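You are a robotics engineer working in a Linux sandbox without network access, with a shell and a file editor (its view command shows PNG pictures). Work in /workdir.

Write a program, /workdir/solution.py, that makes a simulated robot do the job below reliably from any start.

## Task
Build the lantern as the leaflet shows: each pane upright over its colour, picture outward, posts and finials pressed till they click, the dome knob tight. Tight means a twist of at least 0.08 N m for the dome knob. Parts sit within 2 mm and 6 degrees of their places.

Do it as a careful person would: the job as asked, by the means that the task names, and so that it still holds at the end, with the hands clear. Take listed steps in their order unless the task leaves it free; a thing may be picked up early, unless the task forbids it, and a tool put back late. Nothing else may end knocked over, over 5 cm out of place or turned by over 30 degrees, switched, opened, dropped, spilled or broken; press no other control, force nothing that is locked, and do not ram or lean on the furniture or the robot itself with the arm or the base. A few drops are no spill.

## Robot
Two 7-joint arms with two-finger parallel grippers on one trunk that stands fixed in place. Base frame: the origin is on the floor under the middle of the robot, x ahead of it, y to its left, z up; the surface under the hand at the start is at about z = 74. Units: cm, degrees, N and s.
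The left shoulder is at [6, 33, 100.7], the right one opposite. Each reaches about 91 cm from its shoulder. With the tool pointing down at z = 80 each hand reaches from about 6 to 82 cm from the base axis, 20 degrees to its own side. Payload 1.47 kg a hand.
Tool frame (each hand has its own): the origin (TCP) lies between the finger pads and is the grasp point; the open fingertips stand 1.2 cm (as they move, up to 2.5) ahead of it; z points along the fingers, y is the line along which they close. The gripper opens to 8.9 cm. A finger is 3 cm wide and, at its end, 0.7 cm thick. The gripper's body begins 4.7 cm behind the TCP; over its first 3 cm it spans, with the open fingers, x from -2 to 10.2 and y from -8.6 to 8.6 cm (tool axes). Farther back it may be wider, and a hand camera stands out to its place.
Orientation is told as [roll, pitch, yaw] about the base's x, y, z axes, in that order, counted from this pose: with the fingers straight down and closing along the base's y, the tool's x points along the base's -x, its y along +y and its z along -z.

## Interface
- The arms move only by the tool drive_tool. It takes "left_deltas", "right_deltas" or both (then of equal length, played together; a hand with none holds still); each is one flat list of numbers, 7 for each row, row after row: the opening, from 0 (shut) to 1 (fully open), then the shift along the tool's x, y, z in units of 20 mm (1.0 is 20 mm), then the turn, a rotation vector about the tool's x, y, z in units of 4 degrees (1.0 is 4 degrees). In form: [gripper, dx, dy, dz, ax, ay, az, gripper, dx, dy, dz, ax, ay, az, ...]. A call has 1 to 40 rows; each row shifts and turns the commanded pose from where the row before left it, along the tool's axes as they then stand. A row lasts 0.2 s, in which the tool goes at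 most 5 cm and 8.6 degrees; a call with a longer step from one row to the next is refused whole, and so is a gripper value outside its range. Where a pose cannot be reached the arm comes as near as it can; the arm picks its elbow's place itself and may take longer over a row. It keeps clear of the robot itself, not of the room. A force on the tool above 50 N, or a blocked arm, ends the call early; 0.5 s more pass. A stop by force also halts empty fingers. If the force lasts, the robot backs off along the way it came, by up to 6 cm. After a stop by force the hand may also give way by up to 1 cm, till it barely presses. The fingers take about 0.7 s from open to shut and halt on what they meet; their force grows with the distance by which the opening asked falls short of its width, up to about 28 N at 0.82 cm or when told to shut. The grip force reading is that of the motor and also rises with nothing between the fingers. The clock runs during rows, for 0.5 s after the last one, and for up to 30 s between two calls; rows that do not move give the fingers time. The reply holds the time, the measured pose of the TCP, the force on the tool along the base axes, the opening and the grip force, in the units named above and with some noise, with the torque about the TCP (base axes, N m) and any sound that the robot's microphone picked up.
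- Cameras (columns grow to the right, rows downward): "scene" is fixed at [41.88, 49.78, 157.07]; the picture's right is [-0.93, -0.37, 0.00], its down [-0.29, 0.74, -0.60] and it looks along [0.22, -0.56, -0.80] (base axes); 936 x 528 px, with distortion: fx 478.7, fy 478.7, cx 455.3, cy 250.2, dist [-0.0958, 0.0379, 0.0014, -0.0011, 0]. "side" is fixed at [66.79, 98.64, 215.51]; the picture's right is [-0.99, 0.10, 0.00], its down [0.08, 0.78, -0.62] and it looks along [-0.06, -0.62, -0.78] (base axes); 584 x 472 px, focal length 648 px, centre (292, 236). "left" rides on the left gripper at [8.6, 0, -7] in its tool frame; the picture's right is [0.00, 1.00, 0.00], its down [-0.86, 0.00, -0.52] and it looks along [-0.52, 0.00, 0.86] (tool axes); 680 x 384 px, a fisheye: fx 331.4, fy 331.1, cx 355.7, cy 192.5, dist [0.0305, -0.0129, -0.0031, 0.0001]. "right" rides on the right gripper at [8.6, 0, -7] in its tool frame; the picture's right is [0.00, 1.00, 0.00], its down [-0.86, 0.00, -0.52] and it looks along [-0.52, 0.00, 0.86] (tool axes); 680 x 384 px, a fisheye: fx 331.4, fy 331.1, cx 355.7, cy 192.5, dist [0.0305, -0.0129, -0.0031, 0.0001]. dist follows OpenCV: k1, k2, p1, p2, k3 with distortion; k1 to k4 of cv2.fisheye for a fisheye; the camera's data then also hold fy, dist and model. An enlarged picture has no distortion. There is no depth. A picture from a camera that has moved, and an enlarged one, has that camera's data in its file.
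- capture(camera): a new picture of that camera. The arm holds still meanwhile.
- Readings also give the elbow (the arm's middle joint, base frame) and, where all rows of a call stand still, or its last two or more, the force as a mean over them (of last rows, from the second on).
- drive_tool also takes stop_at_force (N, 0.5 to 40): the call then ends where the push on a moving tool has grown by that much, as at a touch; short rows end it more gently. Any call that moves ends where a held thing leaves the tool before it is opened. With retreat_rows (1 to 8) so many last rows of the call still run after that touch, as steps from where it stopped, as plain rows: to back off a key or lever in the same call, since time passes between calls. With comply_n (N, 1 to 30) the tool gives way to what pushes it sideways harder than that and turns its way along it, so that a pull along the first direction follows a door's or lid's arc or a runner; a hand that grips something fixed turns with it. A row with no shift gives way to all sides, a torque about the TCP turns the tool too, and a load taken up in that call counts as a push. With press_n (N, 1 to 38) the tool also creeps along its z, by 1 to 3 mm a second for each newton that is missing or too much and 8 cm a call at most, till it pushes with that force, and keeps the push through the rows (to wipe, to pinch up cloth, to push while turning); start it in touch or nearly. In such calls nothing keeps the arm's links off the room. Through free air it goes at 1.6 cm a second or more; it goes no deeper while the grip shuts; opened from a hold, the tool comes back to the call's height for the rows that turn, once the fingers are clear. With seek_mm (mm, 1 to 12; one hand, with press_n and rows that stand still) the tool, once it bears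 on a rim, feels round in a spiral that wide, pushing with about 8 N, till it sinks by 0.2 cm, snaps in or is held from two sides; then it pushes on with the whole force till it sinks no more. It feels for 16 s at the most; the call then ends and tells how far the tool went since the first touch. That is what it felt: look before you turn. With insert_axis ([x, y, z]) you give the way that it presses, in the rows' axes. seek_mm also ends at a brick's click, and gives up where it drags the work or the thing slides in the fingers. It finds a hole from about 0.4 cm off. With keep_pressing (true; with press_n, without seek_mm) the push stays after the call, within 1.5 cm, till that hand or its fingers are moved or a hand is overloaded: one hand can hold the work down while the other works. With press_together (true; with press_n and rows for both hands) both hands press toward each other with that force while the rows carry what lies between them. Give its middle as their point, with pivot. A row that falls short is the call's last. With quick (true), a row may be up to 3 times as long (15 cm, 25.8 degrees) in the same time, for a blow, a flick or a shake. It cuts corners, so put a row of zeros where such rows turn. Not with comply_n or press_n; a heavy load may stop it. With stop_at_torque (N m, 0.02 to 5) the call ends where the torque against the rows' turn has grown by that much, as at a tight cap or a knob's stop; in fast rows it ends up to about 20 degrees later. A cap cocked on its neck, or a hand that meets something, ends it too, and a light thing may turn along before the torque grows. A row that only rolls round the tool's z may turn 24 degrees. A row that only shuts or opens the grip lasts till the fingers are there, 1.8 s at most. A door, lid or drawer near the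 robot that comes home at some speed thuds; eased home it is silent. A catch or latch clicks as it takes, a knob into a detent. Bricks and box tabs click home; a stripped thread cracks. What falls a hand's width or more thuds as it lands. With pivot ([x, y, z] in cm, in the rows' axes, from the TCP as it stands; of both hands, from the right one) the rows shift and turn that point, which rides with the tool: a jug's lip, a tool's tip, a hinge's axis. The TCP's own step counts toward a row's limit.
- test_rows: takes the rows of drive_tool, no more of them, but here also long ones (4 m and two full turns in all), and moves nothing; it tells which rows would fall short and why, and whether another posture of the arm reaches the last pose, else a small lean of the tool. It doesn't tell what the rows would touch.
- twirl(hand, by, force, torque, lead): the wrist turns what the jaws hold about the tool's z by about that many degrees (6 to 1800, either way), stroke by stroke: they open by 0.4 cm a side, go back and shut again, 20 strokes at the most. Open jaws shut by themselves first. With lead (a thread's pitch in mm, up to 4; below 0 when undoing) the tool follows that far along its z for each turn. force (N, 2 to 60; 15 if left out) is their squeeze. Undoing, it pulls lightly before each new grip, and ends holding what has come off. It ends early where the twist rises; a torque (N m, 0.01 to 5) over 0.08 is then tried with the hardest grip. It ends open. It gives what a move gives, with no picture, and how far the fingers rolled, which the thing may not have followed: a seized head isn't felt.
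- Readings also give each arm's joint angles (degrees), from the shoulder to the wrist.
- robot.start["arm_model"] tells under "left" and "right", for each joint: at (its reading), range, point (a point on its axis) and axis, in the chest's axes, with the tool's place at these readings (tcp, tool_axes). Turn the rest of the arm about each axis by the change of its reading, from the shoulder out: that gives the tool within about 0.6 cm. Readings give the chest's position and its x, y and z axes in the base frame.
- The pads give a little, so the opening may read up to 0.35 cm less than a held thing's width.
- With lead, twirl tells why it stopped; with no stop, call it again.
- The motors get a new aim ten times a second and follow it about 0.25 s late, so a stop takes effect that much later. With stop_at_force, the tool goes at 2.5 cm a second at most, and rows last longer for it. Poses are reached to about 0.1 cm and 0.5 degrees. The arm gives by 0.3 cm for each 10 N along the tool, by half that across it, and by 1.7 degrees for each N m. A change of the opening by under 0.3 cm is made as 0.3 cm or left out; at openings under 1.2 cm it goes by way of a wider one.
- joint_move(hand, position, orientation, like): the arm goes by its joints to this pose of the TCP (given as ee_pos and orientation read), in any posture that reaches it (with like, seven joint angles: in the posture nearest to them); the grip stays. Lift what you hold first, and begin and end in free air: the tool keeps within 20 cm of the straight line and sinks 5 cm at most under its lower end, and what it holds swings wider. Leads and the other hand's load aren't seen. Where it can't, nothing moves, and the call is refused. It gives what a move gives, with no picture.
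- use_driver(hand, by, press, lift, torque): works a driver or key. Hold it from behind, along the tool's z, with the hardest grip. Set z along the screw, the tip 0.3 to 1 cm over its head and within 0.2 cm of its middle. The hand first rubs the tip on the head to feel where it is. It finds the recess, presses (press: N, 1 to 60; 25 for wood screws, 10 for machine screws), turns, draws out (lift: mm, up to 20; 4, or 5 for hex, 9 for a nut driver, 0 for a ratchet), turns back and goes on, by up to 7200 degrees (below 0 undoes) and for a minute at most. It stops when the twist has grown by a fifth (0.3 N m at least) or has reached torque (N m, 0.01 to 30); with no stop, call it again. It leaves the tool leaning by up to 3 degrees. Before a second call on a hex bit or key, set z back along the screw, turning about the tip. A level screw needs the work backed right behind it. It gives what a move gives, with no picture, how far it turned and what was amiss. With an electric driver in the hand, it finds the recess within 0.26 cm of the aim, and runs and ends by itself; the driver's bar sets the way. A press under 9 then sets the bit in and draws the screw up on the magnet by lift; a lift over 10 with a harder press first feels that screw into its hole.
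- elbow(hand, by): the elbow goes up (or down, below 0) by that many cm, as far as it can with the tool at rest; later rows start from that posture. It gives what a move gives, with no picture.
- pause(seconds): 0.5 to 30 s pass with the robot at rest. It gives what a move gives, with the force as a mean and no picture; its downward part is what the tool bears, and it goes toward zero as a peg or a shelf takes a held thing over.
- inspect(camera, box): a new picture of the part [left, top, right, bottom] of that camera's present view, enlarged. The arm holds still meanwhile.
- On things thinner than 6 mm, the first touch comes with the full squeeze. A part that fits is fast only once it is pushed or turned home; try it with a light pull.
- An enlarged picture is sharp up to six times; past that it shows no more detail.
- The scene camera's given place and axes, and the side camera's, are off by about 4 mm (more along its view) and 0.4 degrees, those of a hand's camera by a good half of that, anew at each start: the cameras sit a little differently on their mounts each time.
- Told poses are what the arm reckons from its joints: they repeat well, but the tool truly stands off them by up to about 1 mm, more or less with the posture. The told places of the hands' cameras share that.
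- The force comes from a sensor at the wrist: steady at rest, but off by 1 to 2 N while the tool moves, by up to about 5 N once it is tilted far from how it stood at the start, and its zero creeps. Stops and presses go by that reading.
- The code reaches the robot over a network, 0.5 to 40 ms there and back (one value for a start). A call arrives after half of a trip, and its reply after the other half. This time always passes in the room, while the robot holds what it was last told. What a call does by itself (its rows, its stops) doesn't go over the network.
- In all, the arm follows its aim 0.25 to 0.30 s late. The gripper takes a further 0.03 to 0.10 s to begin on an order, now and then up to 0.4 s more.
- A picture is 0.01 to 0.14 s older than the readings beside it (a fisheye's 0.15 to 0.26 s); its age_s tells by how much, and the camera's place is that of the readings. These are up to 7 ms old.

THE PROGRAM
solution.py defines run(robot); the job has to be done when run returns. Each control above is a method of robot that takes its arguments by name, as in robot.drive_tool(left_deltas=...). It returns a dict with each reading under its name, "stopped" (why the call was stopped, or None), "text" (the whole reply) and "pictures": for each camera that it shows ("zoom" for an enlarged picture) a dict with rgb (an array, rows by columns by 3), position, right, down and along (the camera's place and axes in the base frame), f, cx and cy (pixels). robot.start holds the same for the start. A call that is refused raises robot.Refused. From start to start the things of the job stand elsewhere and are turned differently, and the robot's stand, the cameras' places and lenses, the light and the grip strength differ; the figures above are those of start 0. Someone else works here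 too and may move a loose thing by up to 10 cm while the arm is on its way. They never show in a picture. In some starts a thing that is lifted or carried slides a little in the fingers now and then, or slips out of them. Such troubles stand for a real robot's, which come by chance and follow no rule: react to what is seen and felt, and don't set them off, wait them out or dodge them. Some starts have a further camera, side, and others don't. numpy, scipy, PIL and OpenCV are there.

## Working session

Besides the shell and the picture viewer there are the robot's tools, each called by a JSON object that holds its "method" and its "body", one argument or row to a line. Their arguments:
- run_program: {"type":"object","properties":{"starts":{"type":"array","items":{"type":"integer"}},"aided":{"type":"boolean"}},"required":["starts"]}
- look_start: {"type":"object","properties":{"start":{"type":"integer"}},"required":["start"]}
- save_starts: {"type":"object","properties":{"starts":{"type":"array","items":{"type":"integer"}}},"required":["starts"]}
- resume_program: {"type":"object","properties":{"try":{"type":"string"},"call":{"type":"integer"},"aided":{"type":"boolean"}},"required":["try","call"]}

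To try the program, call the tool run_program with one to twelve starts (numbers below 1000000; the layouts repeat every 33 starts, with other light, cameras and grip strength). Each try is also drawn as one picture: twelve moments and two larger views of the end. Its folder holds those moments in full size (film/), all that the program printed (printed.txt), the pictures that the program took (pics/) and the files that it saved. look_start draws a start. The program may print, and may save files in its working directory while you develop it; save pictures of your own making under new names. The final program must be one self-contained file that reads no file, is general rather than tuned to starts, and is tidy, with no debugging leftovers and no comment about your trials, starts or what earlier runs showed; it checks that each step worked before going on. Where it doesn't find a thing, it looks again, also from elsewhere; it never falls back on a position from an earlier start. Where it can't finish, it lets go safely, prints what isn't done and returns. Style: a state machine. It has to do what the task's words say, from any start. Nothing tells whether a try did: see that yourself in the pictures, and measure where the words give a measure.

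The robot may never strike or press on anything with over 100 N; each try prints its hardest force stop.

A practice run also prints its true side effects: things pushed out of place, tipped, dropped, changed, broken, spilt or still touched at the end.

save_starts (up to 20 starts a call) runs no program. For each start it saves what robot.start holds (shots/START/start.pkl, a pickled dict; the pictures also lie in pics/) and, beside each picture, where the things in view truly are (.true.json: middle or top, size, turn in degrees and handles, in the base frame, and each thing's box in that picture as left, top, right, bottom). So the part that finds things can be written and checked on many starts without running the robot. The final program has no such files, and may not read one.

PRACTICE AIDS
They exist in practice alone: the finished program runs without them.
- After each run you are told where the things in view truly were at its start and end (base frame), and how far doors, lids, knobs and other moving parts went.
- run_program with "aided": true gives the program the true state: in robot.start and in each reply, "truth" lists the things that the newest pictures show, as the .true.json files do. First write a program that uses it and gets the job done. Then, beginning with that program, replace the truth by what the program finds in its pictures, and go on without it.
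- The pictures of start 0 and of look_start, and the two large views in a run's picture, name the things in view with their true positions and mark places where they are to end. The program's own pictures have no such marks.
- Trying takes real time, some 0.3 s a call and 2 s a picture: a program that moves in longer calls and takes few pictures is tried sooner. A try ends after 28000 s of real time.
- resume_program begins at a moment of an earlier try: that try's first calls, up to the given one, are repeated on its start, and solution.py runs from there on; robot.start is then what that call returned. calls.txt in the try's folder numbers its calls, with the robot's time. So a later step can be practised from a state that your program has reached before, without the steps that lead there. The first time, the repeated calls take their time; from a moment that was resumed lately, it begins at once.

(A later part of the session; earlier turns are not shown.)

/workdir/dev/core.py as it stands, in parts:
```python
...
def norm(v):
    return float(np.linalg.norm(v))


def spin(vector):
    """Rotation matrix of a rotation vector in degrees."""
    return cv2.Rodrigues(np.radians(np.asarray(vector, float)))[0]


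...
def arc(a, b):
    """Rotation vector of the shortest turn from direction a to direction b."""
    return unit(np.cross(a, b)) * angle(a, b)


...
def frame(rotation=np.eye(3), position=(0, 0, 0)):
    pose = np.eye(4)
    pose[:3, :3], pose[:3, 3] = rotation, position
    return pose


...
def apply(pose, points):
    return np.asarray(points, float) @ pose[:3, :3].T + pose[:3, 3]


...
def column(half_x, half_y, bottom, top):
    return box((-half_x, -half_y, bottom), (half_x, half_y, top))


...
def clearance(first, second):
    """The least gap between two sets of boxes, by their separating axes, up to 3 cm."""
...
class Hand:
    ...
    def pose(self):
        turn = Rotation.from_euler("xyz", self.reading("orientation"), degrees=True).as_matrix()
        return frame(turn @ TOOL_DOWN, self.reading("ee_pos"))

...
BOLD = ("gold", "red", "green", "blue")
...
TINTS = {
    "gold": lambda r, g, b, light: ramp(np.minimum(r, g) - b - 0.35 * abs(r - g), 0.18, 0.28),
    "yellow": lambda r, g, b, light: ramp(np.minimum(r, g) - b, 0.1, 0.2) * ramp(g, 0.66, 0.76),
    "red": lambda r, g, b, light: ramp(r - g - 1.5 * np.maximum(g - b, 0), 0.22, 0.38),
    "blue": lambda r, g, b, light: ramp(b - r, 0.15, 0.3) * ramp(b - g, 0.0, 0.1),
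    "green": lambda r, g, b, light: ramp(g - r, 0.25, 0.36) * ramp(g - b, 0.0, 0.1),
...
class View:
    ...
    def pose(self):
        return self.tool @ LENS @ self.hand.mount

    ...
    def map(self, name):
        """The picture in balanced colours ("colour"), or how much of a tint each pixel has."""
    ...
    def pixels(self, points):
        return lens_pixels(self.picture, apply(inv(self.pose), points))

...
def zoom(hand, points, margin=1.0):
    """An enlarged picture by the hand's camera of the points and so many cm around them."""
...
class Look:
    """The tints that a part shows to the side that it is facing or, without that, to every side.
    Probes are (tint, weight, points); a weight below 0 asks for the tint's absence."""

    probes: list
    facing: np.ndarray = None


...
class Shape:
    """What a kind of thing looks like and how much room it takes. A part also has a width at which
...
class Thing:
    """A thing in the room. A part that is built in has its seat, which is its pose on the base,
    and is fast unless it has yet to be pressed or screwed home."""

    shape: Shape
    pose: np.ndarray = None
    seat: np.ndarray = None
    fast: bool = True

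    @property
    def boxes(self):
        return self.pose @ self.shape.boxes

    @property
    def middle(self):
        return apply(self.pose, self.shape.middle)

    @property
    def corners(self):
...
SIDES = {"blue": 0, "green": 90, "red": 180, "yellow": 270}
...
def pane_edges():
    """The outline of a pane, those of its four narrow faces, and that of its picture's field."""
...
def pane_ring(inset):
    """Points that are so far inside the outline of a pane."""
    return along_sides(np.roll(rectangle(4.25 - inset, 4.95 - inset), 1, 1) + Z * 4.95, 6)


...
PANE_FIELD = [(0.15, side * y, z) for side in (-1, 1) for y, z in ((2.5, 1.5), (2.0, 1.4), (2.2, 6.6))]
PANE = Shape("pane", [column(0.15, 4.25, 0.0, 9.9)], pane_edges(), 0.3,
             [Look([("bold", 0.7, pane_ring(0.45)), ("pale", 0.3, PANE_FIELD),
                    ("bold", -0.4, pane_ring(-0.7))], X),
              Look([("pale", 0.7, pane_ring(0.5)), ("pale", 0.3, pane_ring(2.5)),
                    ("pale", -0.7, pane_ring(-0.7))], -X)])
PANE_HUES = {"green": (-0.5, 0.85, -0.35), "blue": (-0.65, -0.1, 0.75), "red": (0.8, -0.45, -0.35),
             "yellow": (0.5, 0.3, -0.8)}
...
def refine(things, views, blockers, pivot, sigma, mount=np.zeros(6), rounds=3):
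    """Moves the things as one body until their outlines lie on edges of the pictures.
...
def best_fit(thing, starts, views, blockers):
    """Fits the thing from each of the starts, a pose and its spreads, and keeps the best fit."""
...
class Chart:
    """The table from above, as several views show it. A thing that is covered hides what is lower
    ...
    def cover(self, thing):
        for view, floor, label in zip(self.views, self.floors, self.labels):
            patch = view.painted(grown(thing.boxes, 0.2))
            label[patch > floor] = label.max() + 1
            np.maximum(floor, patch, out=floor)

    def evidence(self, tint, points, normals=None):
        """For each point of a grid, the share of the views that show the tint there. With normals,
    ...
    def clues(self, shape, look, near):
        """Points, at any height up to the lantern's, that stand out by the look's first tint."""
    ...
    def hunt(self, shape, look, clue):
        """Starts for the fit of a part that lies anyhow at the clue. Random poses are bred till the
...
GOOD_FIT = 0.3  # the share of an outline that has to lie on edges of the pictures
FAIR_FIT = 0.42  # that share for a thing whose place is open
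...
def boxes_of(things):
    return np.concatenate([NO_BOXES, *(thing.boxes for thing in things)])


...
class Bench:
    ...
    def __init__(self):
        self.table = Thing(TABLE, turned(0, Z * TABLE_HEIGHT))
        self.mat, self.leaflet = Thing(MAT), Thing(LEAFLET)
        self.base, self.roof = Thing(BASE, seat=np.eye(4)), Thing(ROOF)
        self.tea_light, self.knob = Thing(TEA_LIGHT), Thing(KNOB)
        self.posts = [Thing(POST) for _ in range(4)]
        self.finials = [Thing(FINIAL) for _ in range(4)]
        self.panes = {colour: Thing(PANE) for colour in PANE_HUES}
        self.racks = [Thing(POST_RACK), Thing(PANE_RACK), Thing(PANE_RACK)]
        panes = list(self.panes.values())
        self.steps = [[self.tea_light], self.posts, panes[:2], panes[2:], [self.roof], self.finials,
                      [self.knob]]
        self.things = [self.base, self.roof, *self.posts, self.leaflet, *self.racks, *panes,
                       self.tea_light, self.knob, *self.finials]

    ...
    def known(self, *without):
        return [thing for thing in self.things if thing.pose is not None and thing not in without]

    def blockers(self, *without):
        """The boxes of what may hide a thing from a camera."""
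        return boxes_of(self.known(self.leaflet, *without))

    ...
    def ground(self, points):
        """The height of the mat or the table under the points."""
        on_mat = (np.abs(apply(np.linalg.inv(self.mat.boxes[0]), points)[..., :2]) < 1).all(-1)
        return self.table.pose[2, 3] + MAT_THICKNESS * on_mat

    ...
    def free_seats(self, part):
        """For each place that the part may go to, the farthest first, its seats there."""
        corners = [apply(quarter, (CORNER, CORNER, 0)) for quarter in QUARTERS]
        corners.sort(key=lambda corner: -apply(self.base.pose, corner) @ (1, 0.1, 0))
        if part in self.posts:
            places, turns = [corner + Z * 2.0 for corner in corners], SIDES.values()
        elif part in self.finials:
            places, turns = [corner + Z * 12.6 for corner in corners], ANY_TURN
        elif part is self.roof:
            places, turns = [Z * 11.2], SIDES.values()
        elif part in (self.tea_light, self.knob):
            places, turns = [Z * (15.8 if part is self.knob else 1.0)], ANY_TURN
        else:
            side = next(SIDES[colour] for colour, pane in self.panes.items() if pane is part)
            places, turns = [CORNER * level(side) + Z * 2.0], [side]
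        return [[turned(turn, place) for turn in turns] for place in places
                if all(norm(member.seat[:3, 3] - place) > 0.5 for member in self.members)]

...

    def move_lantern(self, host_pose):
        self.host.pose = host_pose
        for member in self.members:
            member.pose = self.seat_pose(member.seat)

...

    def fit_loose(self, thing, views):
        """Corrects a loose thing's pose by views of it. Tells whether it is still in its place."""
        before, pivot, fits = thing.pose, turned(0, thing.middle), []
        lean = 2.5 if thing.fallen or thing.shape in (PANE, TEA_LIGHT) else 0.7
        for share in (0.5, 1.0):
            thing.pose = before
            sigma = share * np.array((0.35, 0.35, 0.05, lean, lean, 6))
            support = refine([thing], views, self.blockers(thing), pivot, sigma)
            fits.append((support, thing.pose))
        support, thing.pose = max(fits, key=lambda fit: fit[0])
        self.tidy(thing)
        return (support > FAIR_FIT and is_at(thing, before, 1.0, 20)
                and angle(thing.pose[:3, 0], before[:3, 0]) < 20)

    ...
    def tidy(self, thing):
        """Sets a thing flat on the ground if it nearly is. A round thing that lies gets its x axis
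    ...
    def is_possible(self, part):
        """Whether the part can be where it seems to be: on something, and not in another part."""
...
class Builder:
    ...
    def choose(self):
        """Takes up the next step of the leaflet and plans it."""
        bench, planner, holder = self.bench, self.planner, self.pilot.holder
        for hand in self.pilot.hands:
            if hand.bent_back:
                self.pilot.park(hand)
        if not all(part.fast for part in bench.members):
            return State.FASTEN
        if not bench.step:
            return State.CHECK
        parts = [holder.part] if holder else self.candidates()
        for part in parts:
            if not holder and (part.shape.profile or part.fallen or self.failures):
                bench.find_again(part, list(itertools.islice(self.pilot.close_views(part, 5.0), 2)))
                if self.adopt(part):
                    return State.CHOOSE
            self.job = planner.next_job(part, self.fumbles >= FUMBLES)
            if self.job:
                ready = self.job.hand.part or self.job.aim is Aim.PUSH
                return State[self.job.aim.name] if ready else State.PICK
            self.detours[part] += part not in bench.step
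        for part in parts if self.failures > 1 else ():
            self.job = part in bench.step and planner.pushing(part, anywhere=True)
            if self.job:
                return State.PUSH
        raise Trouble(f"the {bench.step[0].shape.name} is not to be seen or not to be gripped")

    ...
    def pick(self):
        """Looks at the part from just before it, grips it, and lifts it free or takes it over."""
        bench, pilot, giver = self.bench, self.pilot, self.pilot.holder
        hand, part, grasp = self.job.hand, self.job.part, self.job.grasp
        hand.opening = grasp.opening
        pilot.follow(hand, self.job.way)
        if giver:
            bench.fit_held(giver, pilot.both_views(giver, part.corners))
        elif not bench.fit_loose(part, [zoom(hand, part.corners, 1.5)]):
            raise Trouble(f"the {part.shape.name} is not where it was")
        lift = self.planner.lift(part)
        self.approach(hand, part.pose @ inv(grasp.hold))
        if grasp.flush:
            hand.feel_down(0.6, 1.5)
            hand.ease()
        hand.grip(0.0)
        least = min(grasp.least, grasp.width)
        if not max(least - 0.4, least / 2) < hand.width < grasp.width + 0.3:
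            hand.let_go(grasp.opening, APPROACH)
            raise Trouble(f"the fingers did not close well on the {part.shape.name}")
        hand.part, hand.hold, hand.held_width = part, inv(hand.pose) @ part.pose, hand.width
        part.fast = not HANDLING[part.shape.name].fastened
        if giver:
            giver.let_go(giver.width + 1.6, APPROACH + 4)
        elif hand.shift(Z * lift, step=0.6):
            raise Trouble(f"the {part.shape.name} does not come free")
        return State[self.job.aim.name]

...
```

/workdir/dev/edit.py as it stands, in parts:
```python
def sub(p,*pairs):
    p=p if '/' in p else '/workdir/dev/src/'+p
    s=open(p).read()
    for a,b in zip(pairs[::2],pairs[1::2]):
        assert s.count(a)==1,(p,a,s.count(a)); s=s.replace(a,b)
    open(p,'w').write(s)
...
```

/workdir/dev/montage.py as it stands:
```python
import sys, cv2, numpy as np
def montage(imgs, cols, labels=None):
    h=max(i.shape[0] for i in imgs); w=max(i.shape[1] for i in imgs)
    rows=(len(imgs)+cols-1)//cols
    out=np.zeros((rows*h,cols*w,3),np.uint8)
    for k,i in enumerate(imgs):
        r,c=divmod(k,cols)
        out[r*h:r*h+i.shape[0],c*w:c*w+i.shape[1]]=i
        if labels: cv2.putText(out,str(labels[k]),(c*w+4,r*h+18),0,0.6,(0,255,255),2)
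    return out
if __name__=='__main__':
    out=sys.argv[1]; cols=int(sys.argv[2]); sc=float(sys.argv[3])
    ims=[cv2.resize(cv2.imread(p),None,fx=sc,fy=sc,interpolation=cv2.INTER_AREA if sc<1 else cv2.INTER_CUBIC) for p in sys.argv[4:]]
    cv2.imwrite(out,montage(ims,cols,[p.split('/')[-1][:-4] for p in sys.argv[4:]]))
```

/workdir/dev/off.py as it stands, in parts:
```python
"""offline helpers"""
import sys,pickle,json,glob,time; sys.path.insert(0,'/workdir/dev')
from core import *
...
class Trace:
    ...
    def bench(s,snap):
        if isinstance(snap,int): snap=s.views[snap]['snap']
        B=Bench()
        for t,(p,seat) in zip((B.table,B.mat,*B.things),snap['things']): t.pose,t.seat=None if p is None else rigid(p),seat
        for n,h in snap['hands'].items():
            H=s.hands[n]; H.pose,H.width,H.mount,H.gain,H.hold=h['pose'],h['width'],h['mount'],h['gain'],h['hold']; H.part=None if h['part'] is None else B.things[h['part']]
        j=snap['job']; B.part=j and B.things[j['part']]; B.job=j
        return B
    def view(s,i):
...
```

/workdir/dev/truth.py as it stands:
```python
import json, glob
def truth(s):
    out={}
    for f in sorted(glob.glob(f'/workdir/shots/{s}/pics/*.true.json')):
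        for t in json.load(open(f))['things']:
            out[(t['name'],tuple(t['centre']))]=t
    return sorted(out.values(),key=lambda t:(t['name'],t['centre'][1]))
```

View /workdir/view/a.png

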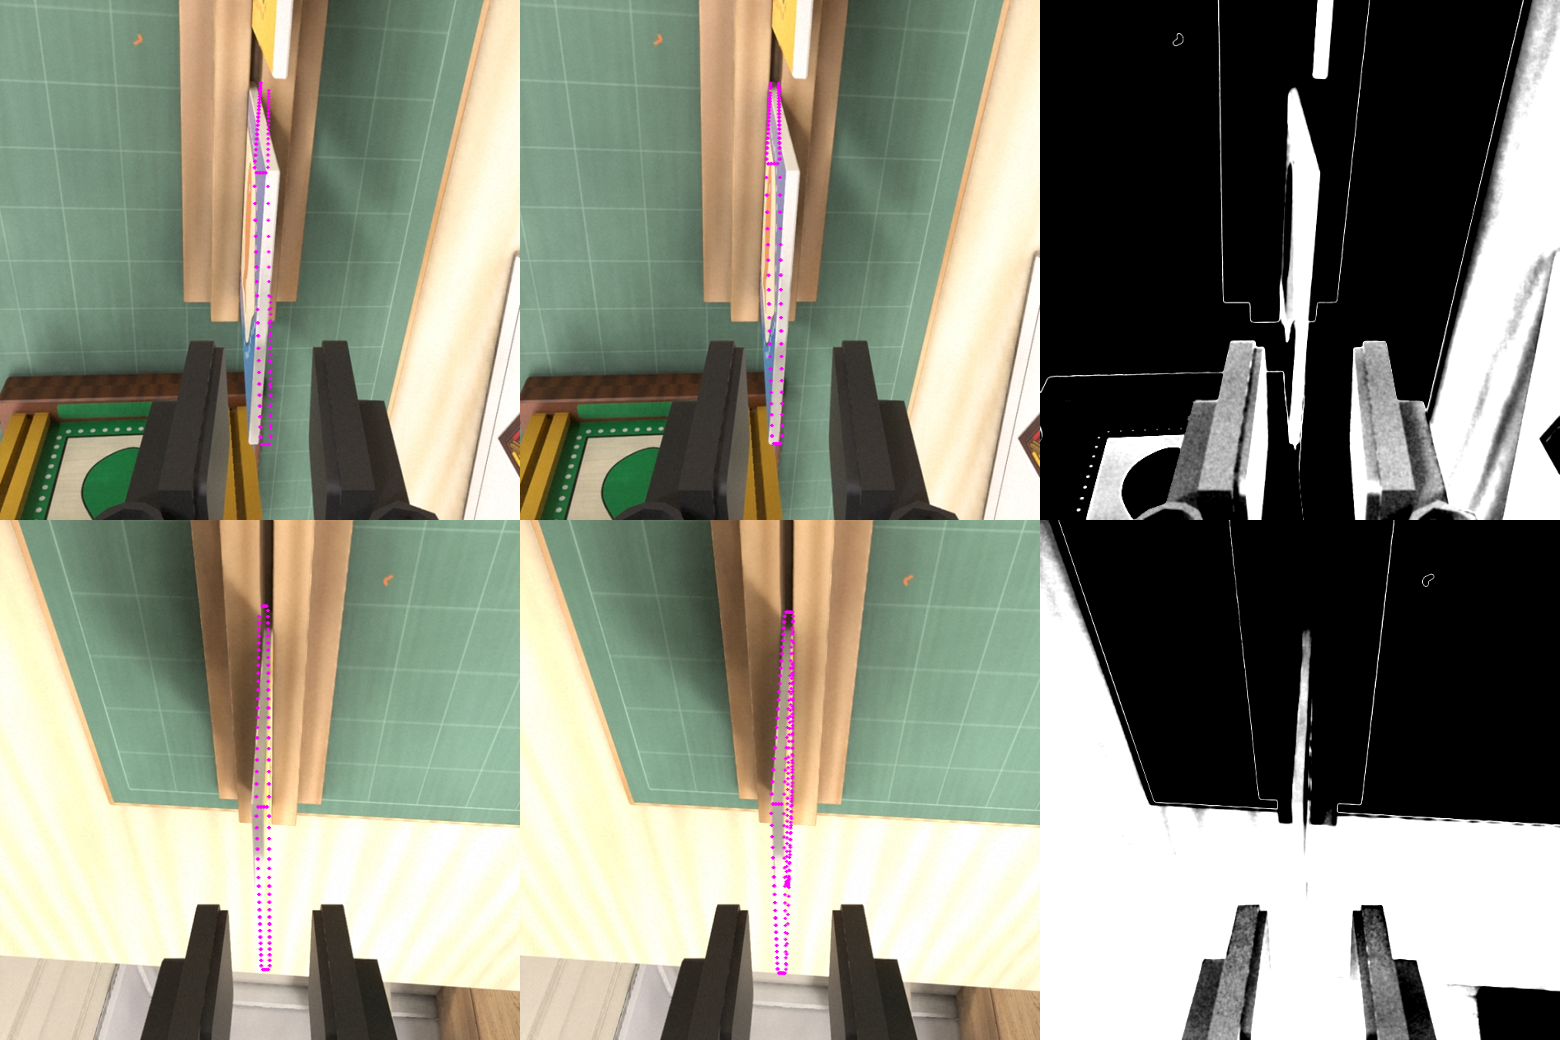

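```bash
cd /workdir; cat dev/src/45_search.py; cat dev/src/60_pilot.py
```

```text
# ---------------------------------------------------------------------------------------------
# Searching the table
# ---------------------------------------------------------------------------------------------

@dataclass
class Stance:
    """One way in which a thing rests on the table, and how it is found.

    The probes lie around the place where it rests, and are tried at each of the turns. Starts are
    the poses over that place from which the fit sets out, each with the spreads of a shift and a
    turn in the thing's axes.
    """

    probes: list
    turns: range
    starts: list


def inside_outside(tint, half_x, half_y, z, margin=0.7):
    return [(tint, sign, along_sides(rectangle(half_x - sign * margin, half_y - sign * margin, z), 5))
            for sign in (1, -1)]


def small_part_stance(shape):
    """Upright, or lying with any heading."""
    radius, length = shape.width / 2, shape.profile[-1][0]
    lying = frame(spin(Y * 90), (-0.4 * length, 0, radius))
    return Stance([("gold", 1, circle(0.6 * radius, 1.1 * radius, 8)),
                   ("gold", -1, circle(2.3 * radius, 1.1 * radius, 12))], range(1),
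                  [(np.eye(4), (0.3, 0.3, 0.3, 1, 1, 0)),
                   *((turned(degrees) @ lying, (0.3, 0.3, 0.3, 12, 12, 0)) for degrees in ANY_TURN)])


def rack_stance(half_x, half_y):
    """On the mat."""
    (_, _, inside), (_, _, outside) = inside_outside("wood", half_x, half_y, 1.0)
    return Stance([("wood", 0.5, inside), ("mat", -1.5, inside), ("mat", 1, outside)],
                  range(0, 180, 4), LEVEL)


ANY_TURN = range(0, 360, 30)
LEVEL = [(np.eye(4), (0.3, 0.3, 0.02, 0.2, 0.2, 2.5))]
IN_SLOT = (0.15, 0.5, 0.02, 0.3, 2, 1.5)
ASKEW = (0.3, 0.3, 0.3, 4, 4, 4)
STANCES = {
    MAT.name: [Stance(inside_outside("mat", 16.0, 33.5, MAT_THICKNESS), range(-12, 13, 2),
                      [(np.eye(4), (0.5, 0.5, 0, 0, 0, 1))])],
    BASE.name: [Stance([(tint, 0.25, apply(turned(side), [(5.5, y, 2.0) for y in (-3, -1, 1, 3)]))
                        for tint, side in SIDES.items()], range(0, 360, 5), LEVEL)],
    ROOF.name: [Stance(inside_outside("red", 6.1, 6.1, 1.4), range(0, 90, 5), LEVEL)],
    POST.name: [Stance([("gold", 1, [(0, 0, z) for z in (3, 5, 7, 9, 11)]),
                        ("gold", -0.7, circle(1.9, 11, 8)), ("gold", -0.3, [(0, 0, 14)])], range(1),
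                       [(turned(degrees, Z * 1.5), (0.3, 0.3, 0.02, 0.7, 0.7, 10))
                        for degrees in (0, 30, 60)])],
    PANE.name: [],
    POST_RACK.name: [rack_stance(2.4, 10.4)],
    PANE_RACK.name: [rack_stance(2.6, 10.8)],
    LEAFLET.name: [Stance([("white", sign, [(sign * x, y, 0) for x in (0.5, 1.5) for y in range(-23, 24, 2)])
                           for sign in (1, -1)], range(-40, 41, 2), LEVEL)],
    TEA_LIGHT.name: [Stance([("white", 1, circle(1.3, 2.0, 8)), ("white", -1, circle(3.0, 2.0, 12))],
                            range(1), [(np.eye(4), (0.4, 0.4, 0.4, 8, 8, 0))])],
    KNOB.name: [small_part_stance(KNOB)],
    FINIAL.name: [small_part_stance(FINIAL)],
}


def best_fit(thing, starts, views, blockers):
    """Fits the thing from each of the starts, a pose and its spreads, and keeps the best fit."""
    if not thing.shape.edges:
        thing.pose = starts[0][0]
        return 1.0
    for rounds in (1, 3):
        fits = []
        for thing.pose, sigma in starts:
            pivot = frame(thing.pose[:3, :3], thing.middle)
            support = refine([thing], views, blockers, pivot, sigma, rounds=rounds)
            fits.append((support, thing.pose, sigma))
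        fits.sort(key=lambda fit: -fit[0])
        starts = [fit[1:] for fit in fits[:3]]
    support, thing.pose, _ = fits[0]
    return support


def read_picture(pane, views, blockers):
    """Turns the pane's pose the way round that its picture shows, and tells the hue of its border.
    In doubt, the pane has its top up and is as it was."""
    readings = []
    for pose, unchanged in zip(pane.pose @ FLIPS, (0.1, 0, 0, 0)):
        clearness, hue = unchanged + 0.15 * pose[2, 2], np.zeros(3)
        for view in views:
            facing = max(0.0, unit(view.eye - pane.middle) @ pose[:3, 0])
            border, field = (view.hues(apply(pose, points), blockers)
                             for points in (PANE_BORDER, PANE_FIELD))
            if len(border) > 2 and len(field) > 1:
                bold = [ramp(np.linalg.norm(hues, axis=1), 0.05, 0.1).mean() for hues in (border, field)]
                clearness += facing * (bold[0] - bold[1] - 0.15)
                hue += facing * border.mean(0)
        readings.append((clearness, hue, pose))
    _, hue, pane.pose = max(readings, key=lambda reading: reading[0])
    return hue


class Chart:
    """The table from above, as several views show it. A thing that is covered hides what is lower
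    than it, and in a search for a tint that it has itself, also what is in front of it."""

    CELL = 0.25
    SKY = 1e3

    def __init__(self, views, low=(20, -60), high=(95, 60)):
        self.views = views
        x, y = np.meshgrid(*(np.arange(a, b, self.CELL) for a, b in zip(low, high)), indexing="ij")
        self.points = np.stack([x, y, np.zeros_like(x)], -1)
        self.floors, self.labels = [], []
        for view in views:
            camera = view.picture
            rows, columns = np.indices(camera["rgb"].shape[:2])
            rim = np.hypot(columns - camera["cx"], rows - camera["cy"]) > 1.03 * camera["f"]
            hand = view.painted(grown(np.concatenate([view.fingers, view.load]), 0.15)) > 0
            self.floors.append(np.float32(self.SKY) * (rim | hand))
            self.labels.append(np.zeros_like(rows))

    def cover(self, thing):
        for view, floor, label in zip(self.views, self.floors, self.labels):
            patch = view.painted(grown(thing.boxes, 0.2))
            label[patch > floor] = label.max() + 1
            np.maximum(floor, patch, out=floor)

    def evidence(self, tint, points, normals=None):
        """For each point of a grid, the share of the views that show the tint there. With normals,
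        only the views count that they are facing."""
        seen, count = 0.0, 0.4
        for view, floor, label in zip(self.views, self.floors, self.labels):
            alike = np.bincount(label.ravel(), view.map(tint).ravel() - 0.25) > 0
            floor = np.where(alike[label] & (label > 0), np.float32(self.SKY), floor)
            pixels = view.pixels(points)
            valid = view.shows(pixels, 0) & (points[..., 2] > sample(floor, pixels) - 0.3)
            if normals is not None:
                valid = valid * ramp((unit(view.eye - points) * normals).sum(-1), 0.1, 0.4)
            seen, count = seen + valid * sample(view.map(tint), pixels), count + valid
        return (seen / count).astype(np.float32)

    def peaks(self, scores, apart):
        """The cells with the best scores, each so many cm from the ones before."""
        while scores.max() > 0.15:
            cell = np.unravel_index(np.argmax(scores), scores.shape)
            yield cell
            cv2.circle(scores, (int(cell[1]), int(cell[0])), int(apart / self.CELL), -1, -1)

    def places(self, stance, near=None):
        """The poses at which the probes agree with the views, the best first."""
        pad = int(40 / self.CELL)
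        rows, columns = self.points.shape[:2]
        layers = {(tint, point[2]) for tint, _, points in stance.probes for point in points}
        layers = {(tint, z): np.pad(self.evidence(tint, self.points + Z * z), pad) for tint, z in layers}
        best, turns = np.full((2, rows, columns), -1.0, np.float32)
        for degrees in stance.turns:
            score = np.zeros((rows, columns), np.float32)
            for tint, weight, points in stance.probes:
                cells = np.round(apply(turned(degrees), points) / self.CELL).astype(int) + pad
                score += weight / len(points) * sum(layers[tint, point[2]][i:i + rows, j:j + columns]
                                                    for point, (i, j, _) in zip(points, cells))
            score = cv2.GaussianBlur(score, (0, 0), 1.0)
            turns[score > best] = degrees
            best = np.maximum(best, score)
        if near is not None:
            best[np.linalg.norm(self.points[..., :2] - near[:2], axis=-1) > 16] = -1
        return (turned(turns[cell], self.points[cell]) for cell in self.peaks(best, 3))

    def clues(self, shape, look, near):
        """Points, at any height up to the lantern's, that stand out by the look's first tint."""
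        rises, layers = np.array([0.5, 1.2, 3.0, 5.0, 8.0, 12.2, 13.5]), []
        blur = 0.5 * np.median(shape.boxes[0].diagonal()[:3]) / self.CELL
        for rise in rises:
            layer = self.evidence(look.probes[0][0], self.points + Z * rise)
            layers.append(cv2.GaussianBlur(layer, (0, 0), blur)
                          - 0.7 * cv2.GaussianBlur(layer, (0, 0), 3 * blur))
        scores = np.max(layers, 0) * (1.5 - 0.015 * np.linalg.norm(self.points - near, axis=-1))
        return (self.points[cell] + Z * rises[np.argmax(layers, 0)[cell]]
                for cell in self.peaks(scores.astype(np.float32), 5))

    def hunt(self, shape, look, clue):
        """Starts for the fit of a part that lies anyhow at the clue. Random poses are bred till the
        views agree with the look; the turned poses that do nearly as well are starts too."""
        def scores(turns, middles):
            turns, total = turns.as_matrix(), 0.0
            normals = None if look.facing is None else (turns @ look.facing)[:, None]
            for tint, weight, points in look.probes:
                points = (points - shape.middle) @ turns.swapaxes(1, 2) + middles[:, None]
                buried = (points[..., 2] < lowest) & (weight > 0)
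                total = total + weight * (self.evidence(tint, points, normals) - buried).mean(1)
            return total

        dice, lowest = np.random.default_rng(0), self.points[..., 2].min() - 0.1
        size = np.linalg.norm(look.probes[0][2] - shape.middle, axis=1).max()
        turns, middles = Rotation.random(4000, dice), clue + 0.4 * size * dice.normal(size=(4000, 3))
        for spread in (*np.geomspace(0.3, 0.02, 12), 0.0):
            parents = np.repeat(np.argsort(-scores(turns, middles))[:40], 20)
            changes = spread * dice.normal(size=(len(parents), 6)) * dice.random((len(parents), 1))
            turns = Rotation.from_rotvec(2 * changes[:, 3:]) * turns[parents]
            middles = middles[parents] + size * changes[:, :3]
        turns = turns[0] * Rotation.create_group("O")
        twins = scores(turns, middles[:1])
        return [(frame(turn, middles[0] - turn @ shape.middle), (0.3, 0.3, 0.3, *[25 / size] * 2, 12))
                for turn in turns[twins > twins.max() - 0.15].as_matrix()]


# ---------------------------------------------------------------------------------------------
# Moving through free space
# ---------------------------------------------------------------------------------------------

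SAG = 2.4  # how far a part may slide down in the fingers on its way
PARKED_JOINTS = [-15, -48, 0, 133, 24, 87, 107]

# Turn and lean of the tool, and the place of its camera, for pictures of the whole table.
OVERVIEWS = {
    "right": [(0, -8, (24, -24, 116)), (180, 36, (52, -24, 118)), (180, 36, (52, -2, 118))],
    "left": [(0, -8, (24, 0, 116)), (0, -8, (20, 16, 108)), (0, -8, (24, 30, 116)),
             (180, 36, (52, 22, 118))],
}


def looking(rotation, target, distance):
    """The pose at which the tool has this rotation and its camera looks at the target."""
    camera = rotation @ LENS[:3]
    return frame(rotation, target - distance * camera[:, 2] - camera[:, 3])


def easiest(options):
    """The options, each a cost and some values, without the impossible ones, the cheapest first."""
    ranked = sorted(options, key=lambda option: option[0])
    return [option[1:] for option in ranked if np.isfinite(option[0])]


class Pilot:
    """Takes the hands from place to place. While one works, the other is parked and looks on."""

    def __init__(self, link, bench):
        self.bench = bench
        self.hands = [Hand(link, "right"), Hand(link, "left")]

    @property
    def holder(self):
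        """The hand that holds a part, if one does."""
        return next((hand for hand in self.hands if hand.part), None)

    def other(self, hand):
        return self.hands[hand is self.hands[0]]

    def in_the_way(self, hand):
        """The boxes of the other hand, unless it is or can be parked."""
        other = self.other(hand)
        return other.pose @ other.body if other.part else NO_BOXES

    def arcs(self, start, goal, body, load, things):
        """Ways across, each as its two ends and how far it bends aside. An empty hand goes over
        everything. A load is kept low and taken round things, so that it cannot fall far."""
        bench, body = self.bench, np.concatenate([body, load])
        ceiling = bench.ceiling(things) + SAG * bool(len(load))
        low = [(bench.mat_top + SAG + rise, 0, bend) for rise in (1.2, 4, 8) if len(load)
               for bend in (0, 0.2, -0.2, 0.45, -0.45)]
        for height, inward, bend in (*low, (ceiling + 1, 0, 0), (ceiling + 1, 7, 0), (ceiling + 5, 14, 0)):
            yield [moved(pose, Z * max(0.0, height - heights(pose @ body)[0]) - X * inward)
                   for pose in (start, goal)], bend

    def routes(self, hand, start, joints, goal, body, load, things, boxes=NO_BOXES):
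        """Ways up, across and down that are free of the things and the boxes, each with the
        joint angles at its end."""
        chain, obstacles = hand.chain, np.concatenate([boxes_of(things), boxes])
        for ends, bend in self.arcs(start, goal, body, load, things):
            ends = [chain.within_reach(pose) for pose in ends]
            legs = blend(start, ends[0], shift=1.0) + blend(ends[1], goal, shift=1.0)
            if clearance(swept(legs, np.concatenate([body, load])), obstacles) < 0.1:
                continue
            up, down = blend(start, ends[0]), blend(ends[1], goal)
            arrival = chain.follow(up + blend(*ends) + down, joints)
            if arrival is None:
                continue
            for _, roll in sorted((abs(arrival[6] + roll), roll) for roll in (-360, 0, 360)):
                if abs(arrival[6] + roll) > 205:
                    break
                over = blend(*ends, roll * chain.roll_sense, shift=2.5 if len(load) else 4.0)
                aside = bend * np.cross(Z, ends[1][:3, 3] - ends[0][:3, 3])
                over = [chain.within_reach(moved(pose, aside * np.sin(np.pi * (k + 1) / len(over))))
                        for k, pose in enumerate(over)]
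                sagged = swept([moved(pose, -Z * SAG) for pose in over], load)
                if clearance(np.concatenate([swept(over, body), sagged]), obstacles) > 0.8:
                    yield up + up[-1:] + over + over[-1:] + down, arrival + np.eye(7)[6] * roll

    def follow(self, hand, way):
        hand.parked = False
        if hand.drive(way, rest=4):
            raise Trouble(f"the {hand.name} hand was stopped on its way")
        hand.settle(way[-1], 0.3)

    def fly(self, hand, goal, then=()):
        """Takes the hand to the goal, by a way from which it can go on through further poses.
        Tells whether there was such a way."""
        for way, _ in self.routes(hand, hand.pose, hand.joints, goal, hand.body, hand.load,
                                  self.bench.known(hand.part), self.in_the_way(hand)):
            if hand.can_follow([*thinned(way, 36), *then]):
                self.follow(hand, way)
                return True
        return False

    def travel(self, hand, goal, then):
        self.park(self.other(hand))
        if not self.fly(hand, goal, then):
            raise Trouble(f"the {hand.name} hand finds no way")

    def park(self, hand):
        """Takes an empty hand out of the way, to where its camera sees the lantern."""
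        if hand.part or hand.parked:
            return
        base = self.bench.base.pose
        x, y = (54.0, 0.0) if base is None else base[:2, 3]
        eye = np.array([max(x - 26, 28), y + 40 * hand.side, 116])
        goal = frame(axes(Z, (x, y, 85) - eye), eye) @ inv(LENS)
        hand.opening = FULL_OPENING
        if not self.fly(hand, goal) or np.abs(hand.joints - PARKED_JOINTS).max() > 70:
            self.unwind(hand)
            if not self.fly(hand, goal):
                raise Trouble(f"the {hand.name} hand finds no way aside")
        hand.parked = True

    def unwind(self, hand):
        """Takes the hand up and, once the arm has room for it, swings it to its usual posture."""
        obstacles = np.concatenate([boxes_of(self.bench.known()), self.in_the_way(hand)])
        for _ in range(6):
            postures = np.linspace(hand.joints, PARKED_JOINTS, 25)
            boxes = swept([hand.chain.forward(joints)[0] for joints in postures], hand.body)
            if heights(boxes)[0] > self.bench.mat_top + 12 and clearance(boxes, obstacles) > 2.9:
                hand.swing(postures[6::6])
                return
            hand.drive(blend(hand.pose, hand.chain.within_reach(moved(hand.pose, 5 * Z))))

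    def rise(self, hand):
        """Takes the hand straight up till it is clear of everything."""
        hand.ease()
        obstacles = boxes_of([self.bench.table, *self.bench.known(hand.part)])
        for _ in range(8):
            if clearance(hand.pose @ np.concatenate([hand.body, hand.load]), obstacles) > 1.5:
                return
            hand.drive(blend(hand.pose, hand.chain.within_reach(moved(hand.pose, 2 * Z)), shift=1.0))

    def overview(self, hand, shift):
        """Pictures of the table on the hand's side, from places that are so far off the usual."""
        self.park(self.other(hand))
        hand.opening = 0.0
        return [snap(hand) for turn, lean, eye in OVERVIEWS[hand.name]
                if self.fly(hand, looking(aimed(turn, lean), eye + shift, 0))]

    def both_views(self, hand, points):
        """Enlarged pictures of the points by this hand's camera and by the other one's."""
        views = [zoom(one, points) for one in (hand, self.other(hand))]
        for view, one in zip(views, (self.other(hand), hand)):
            view.fingers = np.concatenate([view.fingers, one.pose @ one.body])
        return views

    def circle_round(self, hand, thing):
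        """Enlarged pictures of a thing, with the tool turned four ways."""
        poses = [looking(spin(Y * -lean) @ aimed(turn), thing.middle, 27) for turn, lean
                 in ((180, 30), (90 * hand.side, 15), (0, 0), (-90 * hand.side, 15))]
        return [zoom(hand, thing.corners, 0.8) for pose in poses
                if self.fly(hand, hand.chain.within_reach(pose))]

    def close_views(self, thing, margin):
        """Enlarged pictures of a thing and so many cm around it, each from another direction."""
        hand = min(self.hands, key=lambda hand: norm(hand.chain.shoulder - thing.middle)
                   + 12 * hand.parked)
        self.park(self.other(hand))
        hand.opening = FULL_OPENING
        obstacles, blockers = boxes_of(self.bench.known()), self.bench.blockers(thing)
        options = []
        for turn, lean, distance in itertools.product(range(0, 360, 30), (0, -20, 20), (24, 30)):
            pose = looking(aimed(turn, lean), thing.middle, distance)
            eye = apply(pose, LENS[:3, 3])
            cost = (hand.chain.effort(pose) + 0.1 * distance + 0.02 * abs(lean)
                    + 0.003 * norm(spin_of(pose[:3, :3].T @ hand.pose[:3, :3]))
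                    + 8 * hidden(eye, (thing.corners + thing.middle) / 2, blockers).mean())
            options.append((cost, pose, eye - thing.middle))
        directions = []
        for pose, direction in easiest(options):
            if (all(angle(direction, other) > 38 for other in directions)
                    and clearance(pose @ hand.body, obstacles) > 1.5 and self.fly(hand, pose)):
                directions.append(direction)
                yield zoom(hand, thing.corners, margin)
```

```bash
cd /workdir; cat > /tmp/c2.py <<'E'
import sys; sys.path.insert(0,'/workdir/dev')
from off import *
T=Trace(sys.argv[1]); P=np.array(eval(sys.argv[2])); ims=[]
for i in map(int,sys.argv[3:]):
    T.bench(i); v=T.view(i); u=v.pixels(P[None])[0]; r=int(9*v.picture['f']/norm(v.eye-P))
    im=cv2.getRectSubPix(v.picture['rgb'][:,:,::-1].copy(),(2*r,2*r),(float(u[0]),float(u[1]))); im=cv2.resize(im,(330,330),interpolation=cv2.INTER_CUBIC); cv2.putText(im,f'{i} r{r}',(5,20),0,0.6,(0,255,255),2); ims.append(im)
cv2.imwrite('view/a.png',montage(ims,4))
E
python3 /tmp/c2.py runs/031_start411 "(64.5,-3.5,79)" 0 1 2 3 4 5 6
```

```text
(no output)
```

View /workdir/view/a.png

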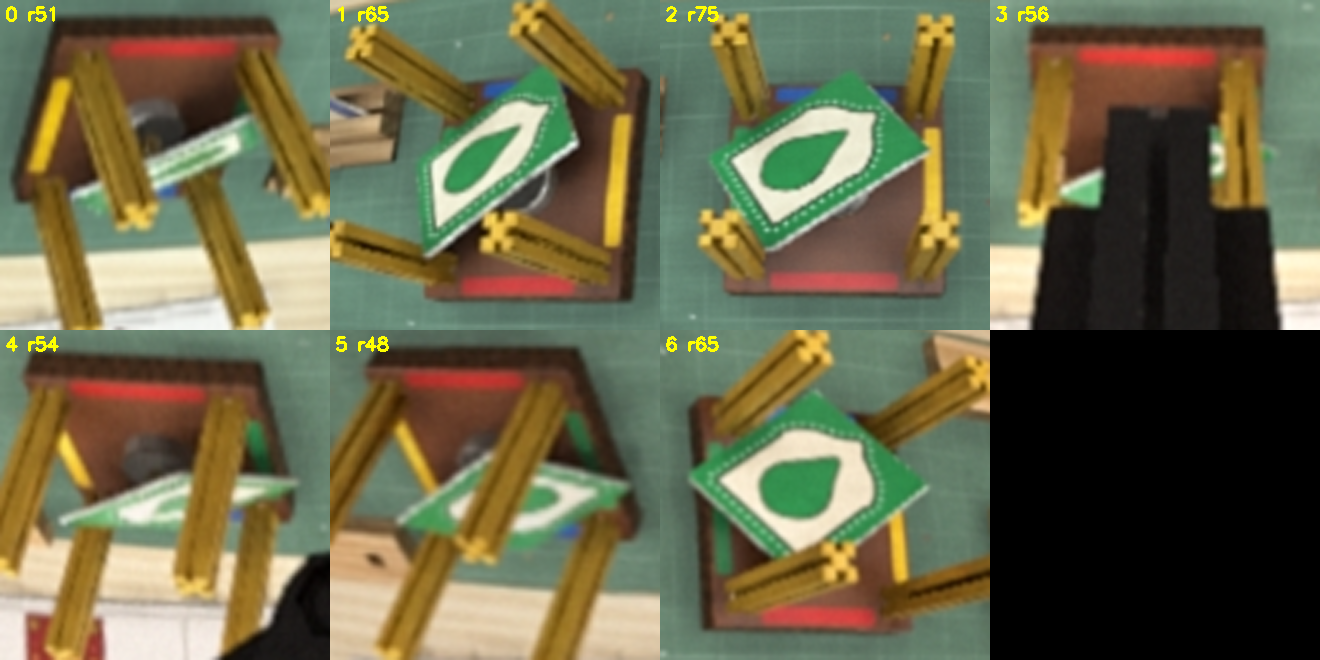

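```bash
cd /workdir; cat > /tmp/g.py <<'E'
import sys; sys.path.insert(0,'/workdir/dev')
from off import *
T=Trace('runs/031_start411'); 
B=T.bench(7); views=[]
for i in range(7): T.bench(i); views.append(T.view(i))
B=T.bench(7)
part=[p for p in B.panes.values() if p.pose is None][0]
chart=Chart(views)
for t in B.known(): chart.cover(t)
chart.points[...,2]=B.ground(chart.points)
for look in PANE.looks:
    for clue in itertools.islice(chart.clues(PANE,look,B.base.middle),6):
        if norm(clue[:2]-(64,-4))>12: print('clue',clue); continue
        st=chart.hunt(PANE,look,clue)
        s=best_fit(part,st,views,B.blockers(part))
        print('clue',clue,len(st),'start',apply(st[0][0],PANE.middle),st[0][0][:3,0],'->',round(s,2),part.middle,part.pose[:3,0],part.pose[:3,2],B.is_possible(part))
# from truth
best=[]
for yaw in range(0,360,15):
  for tilt in (20,35):
    for az in (-40,0,40):
        n=spin(Z*az)@spin(Y*tilt)@Z
        R=spin(arc(Z,n))@spin(Z*yaw)@spin(Y*-90)
        part.pose=frame(R,np.array([65.2,-2.8,78.8])-R@PANE.middle)
        s=refine([part],views,B.blockers(part),frame(R,part.middle),(0.3,0.3,0.3,5,5,5),rounds=1); best.append((s,part.pose))
best.sort(key=lambda x:-x[0]); part.pose=best[0][1]; s=refine([part],views,B.blockers(part),frame(part.pose[:3,:3],part.middle),(0.3,0.3,0.3,4,4,4)); print(s,part.middle,part.pose[:3,0],part.pose[:3,2],B.is_possible(part))
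pickle.dump(part.pose,open('/tmp/gp.pkl','wb'))
look=PANE.looks[0]
for tint,w,pts in look.probes: print(tint,w,chart.evidence(tint,apply(part.pose,pts)[None],(part.pose[:3,0])[None,None]).round(1))
E
time python3 /tmp/g.py
```

```text
clue [63.5   -9.25  77.663] 1 start [63.316 -2.288 78.289] [0.001 0.302 0.953] -> 0.31 [63.648 -2.515 77.918] [0.053 0.094 0.994] [-0.865 -0.493  0.093] False
clue [57.75  -3.75  77.663] 2 start [62.013 -3.498 78.996] [-0.206 -0.129  0.97 ] -> 0.28 [61.289 -4.062 78.706] [-0.115  0.018  0.993] [ 0.993 -0.032  0.115] True
clue [79.5    0.75  75.063]
clue [ 81.25  -11.75   74.363]
clue [79.75   5.75  75.063]
clue [81.25  -4.    74.363]
clue [ 31.25  -15.75   86.063]
clue [29.     6.    86.063]
0.6194860255370416 [65.251 -2.866 78.763] [0.388 0.256 0.886] [ 0.548 -0.837  0.002] True
bold 0.7 [[0.5 0.4 0.4 0.1 0.3 0.1 0.  0.  0.  0.  0.  0.1 0.4 0.1 0.3 0.2 0.  0.  0.8 0.3 0.  0.  0.  0.5]]
pale 0.3 [[0.6 0.7 0.9 0.8 0.8 0.7]]
bold -0.4 [[0.  0.  0.1 0.  0.  0.  0.  0.  0.  0.6 0.  0.  0.1 0.  0.  0.  0.  0.  0.1 0.1 0.  0.  0.  0. ]]
real	0m11.425s
user	0m17.026s
sys	0m0.521s
```

```bash
cd /workdir; grep -n "bold\|BOLD\|\.looks" dev/src/*.py dev/droptest.py dev/plantest.py | cut -c1-170; cat dev/edit.py
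```

```text
dev/src/20_view.py:10:BOLD = ("gold", "red", "green", "blue")
dev/src/20_view.py:24:    "bold": lambda *pixel: np.max([TINTS[tint](*pixel) for tint in BOLD], 0),
dev/src/30_shapes.py:185:             [Look([("bold", 0.7, pane_ring(0.45)), ("pale", 0.3, PANE_FIELD),
dev/src/30_shapes.py:186:                    ("bold", -0.4, pane_ring(-0.7))], X),
dev/src/45_search.py:97:                bold = [ramp(np.linalg.norm(hues, axis=1), 0.05, 0.1).mean() for hues in (border, field)]
dev/src/45_search.py:98:                clearness += facing * (bold[0] - bold[1] - 0.15)
dev/src/50_bench.py:228:        if shape.looks and not (shape.profile and thing.lies):
dev/src/50_bench.py:237:        solids = [other for other in others if other.shape.looks or other is self.base]
dev/src/50_bench.py:246:        if thing.pose is not None and shape.looks:
dev/src/50_bench.py:255:        for look in shape.looks if thing.seat is None else ():
dev/src/50_bench.py:267:            loose = thing.shape.looks and thing.seat is None
dev/src/50_bench.py:303:            if not self.fit_loose(thing, views) or thing.shape.looks and not self.is_possible(thing):
dev/src/70_builder.py:122:        loose = [part for part in bench.known(*bench.members) if part.shape.looks]
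def sub(p,*pairs):
    p=p if '/' in p else '/workdir/dev/src/'+p
    s=open(p).read()
    for a,b in zip(pairs[::2],pairs[1::2]):
        assert s.count(a)==1,(p,a,s.count(a)); s=s.replace(a,b)
    open(p,'w').write(s)
def between(p,a,b,new):
    """replaces from the start of a up to the start of b"""
    p=p if '/' in p else '/workdir/dev/src/'+p
    s=open(p).read(); assert s.count(a)==1,(a,s.count(a)); i=s.index(a); j=len(s) if b is None else s.index(b,i)
    open(p,'w').write(s[:i]+new+s[j:])
```

```bash
cd /workdir; grep -n "\.panes" dev/src/*.py dev/*.py dev/exp/{trace,drop,resume,limit}.py | grep -v core.py | cut -c1-150; python3 - <<'E'
import sys; sys.path.insert(0,'dev')
from edit import *
sub('20_view.py','BOLD = ("gold", "red", "green", "blue")\n','',
'''    "bold": lambda *pixel: np.max([TINTS[tint](*pixel) for tint in BOLD], 0),
''','')
sub('30_shapes.py','''    Probes are (tint, weight, points); a weight below 0 asks for the tint's absence."""

    probes: list
    facing: np.ndarray = None
''','''    Probes are (tint, weight, points); a weight below 0 asks for the tint's absence. A look with a
    colour is only that of the pane of this colour."""

    probes: list
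    facing: np.ndarray = None
    colour: str = None
''','''    fast: bool = True

''','''    fast: bool = True
    colour: str = None

''','''PANE = Shape("pane", [column(0.15, 4.25, 0.0, 9.9)], pane_edges(), 0.3,
             [Look([("bold", 0.7, pane_ring(0.45)), ("pale", 0.3, PANE_FIELD),
                    ("bold", -0.4, pane_ring(-0.7))], X),
              Look([("pale", 0.7, pane_ring(0.5)), ("pale", 0.3, pane_ring(2.5)),
                    ("pale", -0.7, pane_ring(-0.7))], -X)])
''','''PANE_TINTS = {"green": "green", "blue": "blue", "red": "red", "yellow": "gold"}
PANE = Shape("pane", [column(0.15, 4.25, 0.0, 9.9)], pane_edges(), 0.3,
             [*(Look([(tint, 0.7, pane_ring(0.45)), ("pale", 0.3, PANE_FIELD),
                      (tint, -0.4, pane_ring(-0.7))], X, colour)
                for colour, tint in PANE_TINTS.items()),
              Look([("pale", 0.7, pane_ring(0.5)), ("pale", 0.3, pane_ring(2.5)),
                    ("pale", -0.7, pane_ring(-0.7))], -X)])
''')
sub('50_bench.py','{colour: Thing(PANE) for colour in PANE_HUES}','{colour: Thing(PANE, colour=colour) for colour in PANE_HUES}',
'''            side = next(SIDES[colour] for colour, pane in self.panes.items() if pane is part)
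''','''            side = SIDES[part.colour]
''',
'''        for look in shape.looks if thing.seat is None else ():
            for clue in itertools.islice(chart.clues(shape, look, self.base.middle), 4):
                yield chart.hunt(shape, look, clue)
''','''        for look in shape.looks:
            if thing.seat is None and look.colour in (None, thing.colour):
                for clue in itertools.islice(chart.clues(shape, look, self.base.middle), 4):
                    yield chart.hunt(shape, look, clue)
''',
'''    def fit_loose(self, thing, views):''','''    def fit_loose(self, thing, views, enough=FAIR_FIT):''',
'''            fits.append((support, thing.pose))
        support, thing.pose = max(fits, key=lambda fit: fit[0])
        self.tidy(thing)
        return (support > FAIR_FIT and''','''            fits.append((support - 0.06 * (share - 0.5), thing.pose))
        support, thing.pose = max(fits, key=lambda fit: fit[0])
        self.tidy(thing)
        return (support > enough and''',
'''    def move_lantern(self''','''    def is_racked(self, part):
        racks = boxes_of(rack for rack in self.racks if rack.pose is not None)
        return not part.fallen and clearance(part.boxes, racks) < 0.3

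    def move_lantern(self''')
sub('70_builder.py','''            if not holder and (part.shape.profile or part.fallen or self.failures):
''','''            unsure = part.shape.profile or part.fallen or self.failures
            if unsure and not holder and not bench.is_racked(part):
''','''        elif not bench.fit_loose(part, [zoom(hand, part.corners, 1.5)]):
''','''        elif not bench.fit_loose(part, [zoom(hand, part.corners, 1.5)],
                                 GOOD_FIT if part.shape is PANE else FAIR_FIT):
''')
E
python3 dev/build.py dev/exp/trace.py; sed -i 's/for look in PANE.looks:/for look in [l for l in PANE.looks if l.colour in (None,part.colour)]:/; s/^best=\[\]/sys.exit()/' /tmp/g.py; python3 /tmp/g.py; cat /tmp/sv2.py
```

```text
dev/src/50_bench.py:56:        self.panes = {colour: Thing(PANE) for colour in PANE_HUES}
dev/src/50_bench.py:58:        panes = list(self.panes.values())
dev/src/50_bench.py:131:            side = next(SIDES[colour] for colour, pane in self.panes.items() if pane is part)
dev/src/50_bench.py:318:        loose = {colour: pane for colour, pane in self.panes.items() if pane.seat is None}
dev/src/65_plan.py:421:            things = [bench.finished, *bench.known(part, bench.roof, *bench.posts, *bench.panes.values())]
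dev/plantest.py:48:        elif nm.endswith('pane'): B.panes[nm.split()[0]].pose=turned(180,(*c[:2],75.4))
clue [64.75  -1.25  79.663] 1 start [65.3   -2.983 79.058] [0.424 0.281 0.861] -> 0.62 [65.25  -2.865 78.762] [0.388 0.255 0.886] [ 0.548 -0.837  0.002] True
clue [66.5   -6.    79.663] 1 start [65.23  -2.972 79.169] [0.419 0.268 0.868] -> 0.62 [65.25  -2.866 78.762] [0.388 0.255 0.886] [ 0.548 -0.836  0.001] True
clue [79.5    0.75  75.063]
clue [ 81.25  -11.75   74.363]
clue [79.75   5.75  75.063]
clue [81.25  -4.    74.363]
clue [ 31.25  -15.75   86.063]
clue [29.     6.    86.063]
"""replay a survey: FOLDER index-of-survey"""
import sys; sys.path.insert(0,'/workdir/dev')
from off import *
import core
def surveys(T):
    out=[];cur=[]
    for i,v in enumerate(T.views):
        if v['snap']['state']=='survey' and 'model' in v['data']: cur.append(i)
        if 'after' in v or v['snap']['state']!='survey':
            if cur: out.append((cur[-7:],i))
            cur=[]
    return out
def verbose():
    bf=core.best_fit
    def f(thing,starts,views,blockers):
        t=time.time(); s=bf(thing,starts,views,blockers); print(f'     guess {thing.shape.name} n{len(starts)} {s:.2f}',thing.middle.round(1),f't{thing.tilt:.0f} {time.time()-t:.1f}s'); return s
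    core.best_fit=f
if __name__=='__main__':
    T=Trace(sys.argv[1]); S=surveys(T); print([s[0][0] for s in S]); verbose()
    for k in map(int,sys.argv[2:]):
        idx,last=S[k]; B=T.bench(T.views[last]['after'] if k==0 else idx[-1])
        if k==0:
            h=B.mat_top; B=Bench(); B.table.pose=turned(0,Z*(h-0.8))
        for h in T.hands.values(): h.part=None
        views=[T.view(i) for i in idx]; out=[]; spy(out); t=time.time()
        fl=Bench.fit_loose
        def g(s,th,v): r=fl(s,th,v); print('  confirm',th.shape.name,out[-1][2],r,s.is_possible(th)); return r
        Bench.fit_loose=g
        print('missing',[t.shape.name for t in B.survey(views)],f'{time.time()-t:.0f}s'); Bench.fit_loose=fl
        print(' | '.join(f'{t.shape.name[:6]} {t.middle.round(1).tolist()} t{t.tilt:.0f} h{heading(t.pose[:3,2 if t.lies else 0]):.0f}' for t in B.known() if t.seat is None))
        cv2.imwrite('/workdir/view/a.png',montage([draw(v,B.known(B.leaflet),r=1) for v in views[:6]],2))
```

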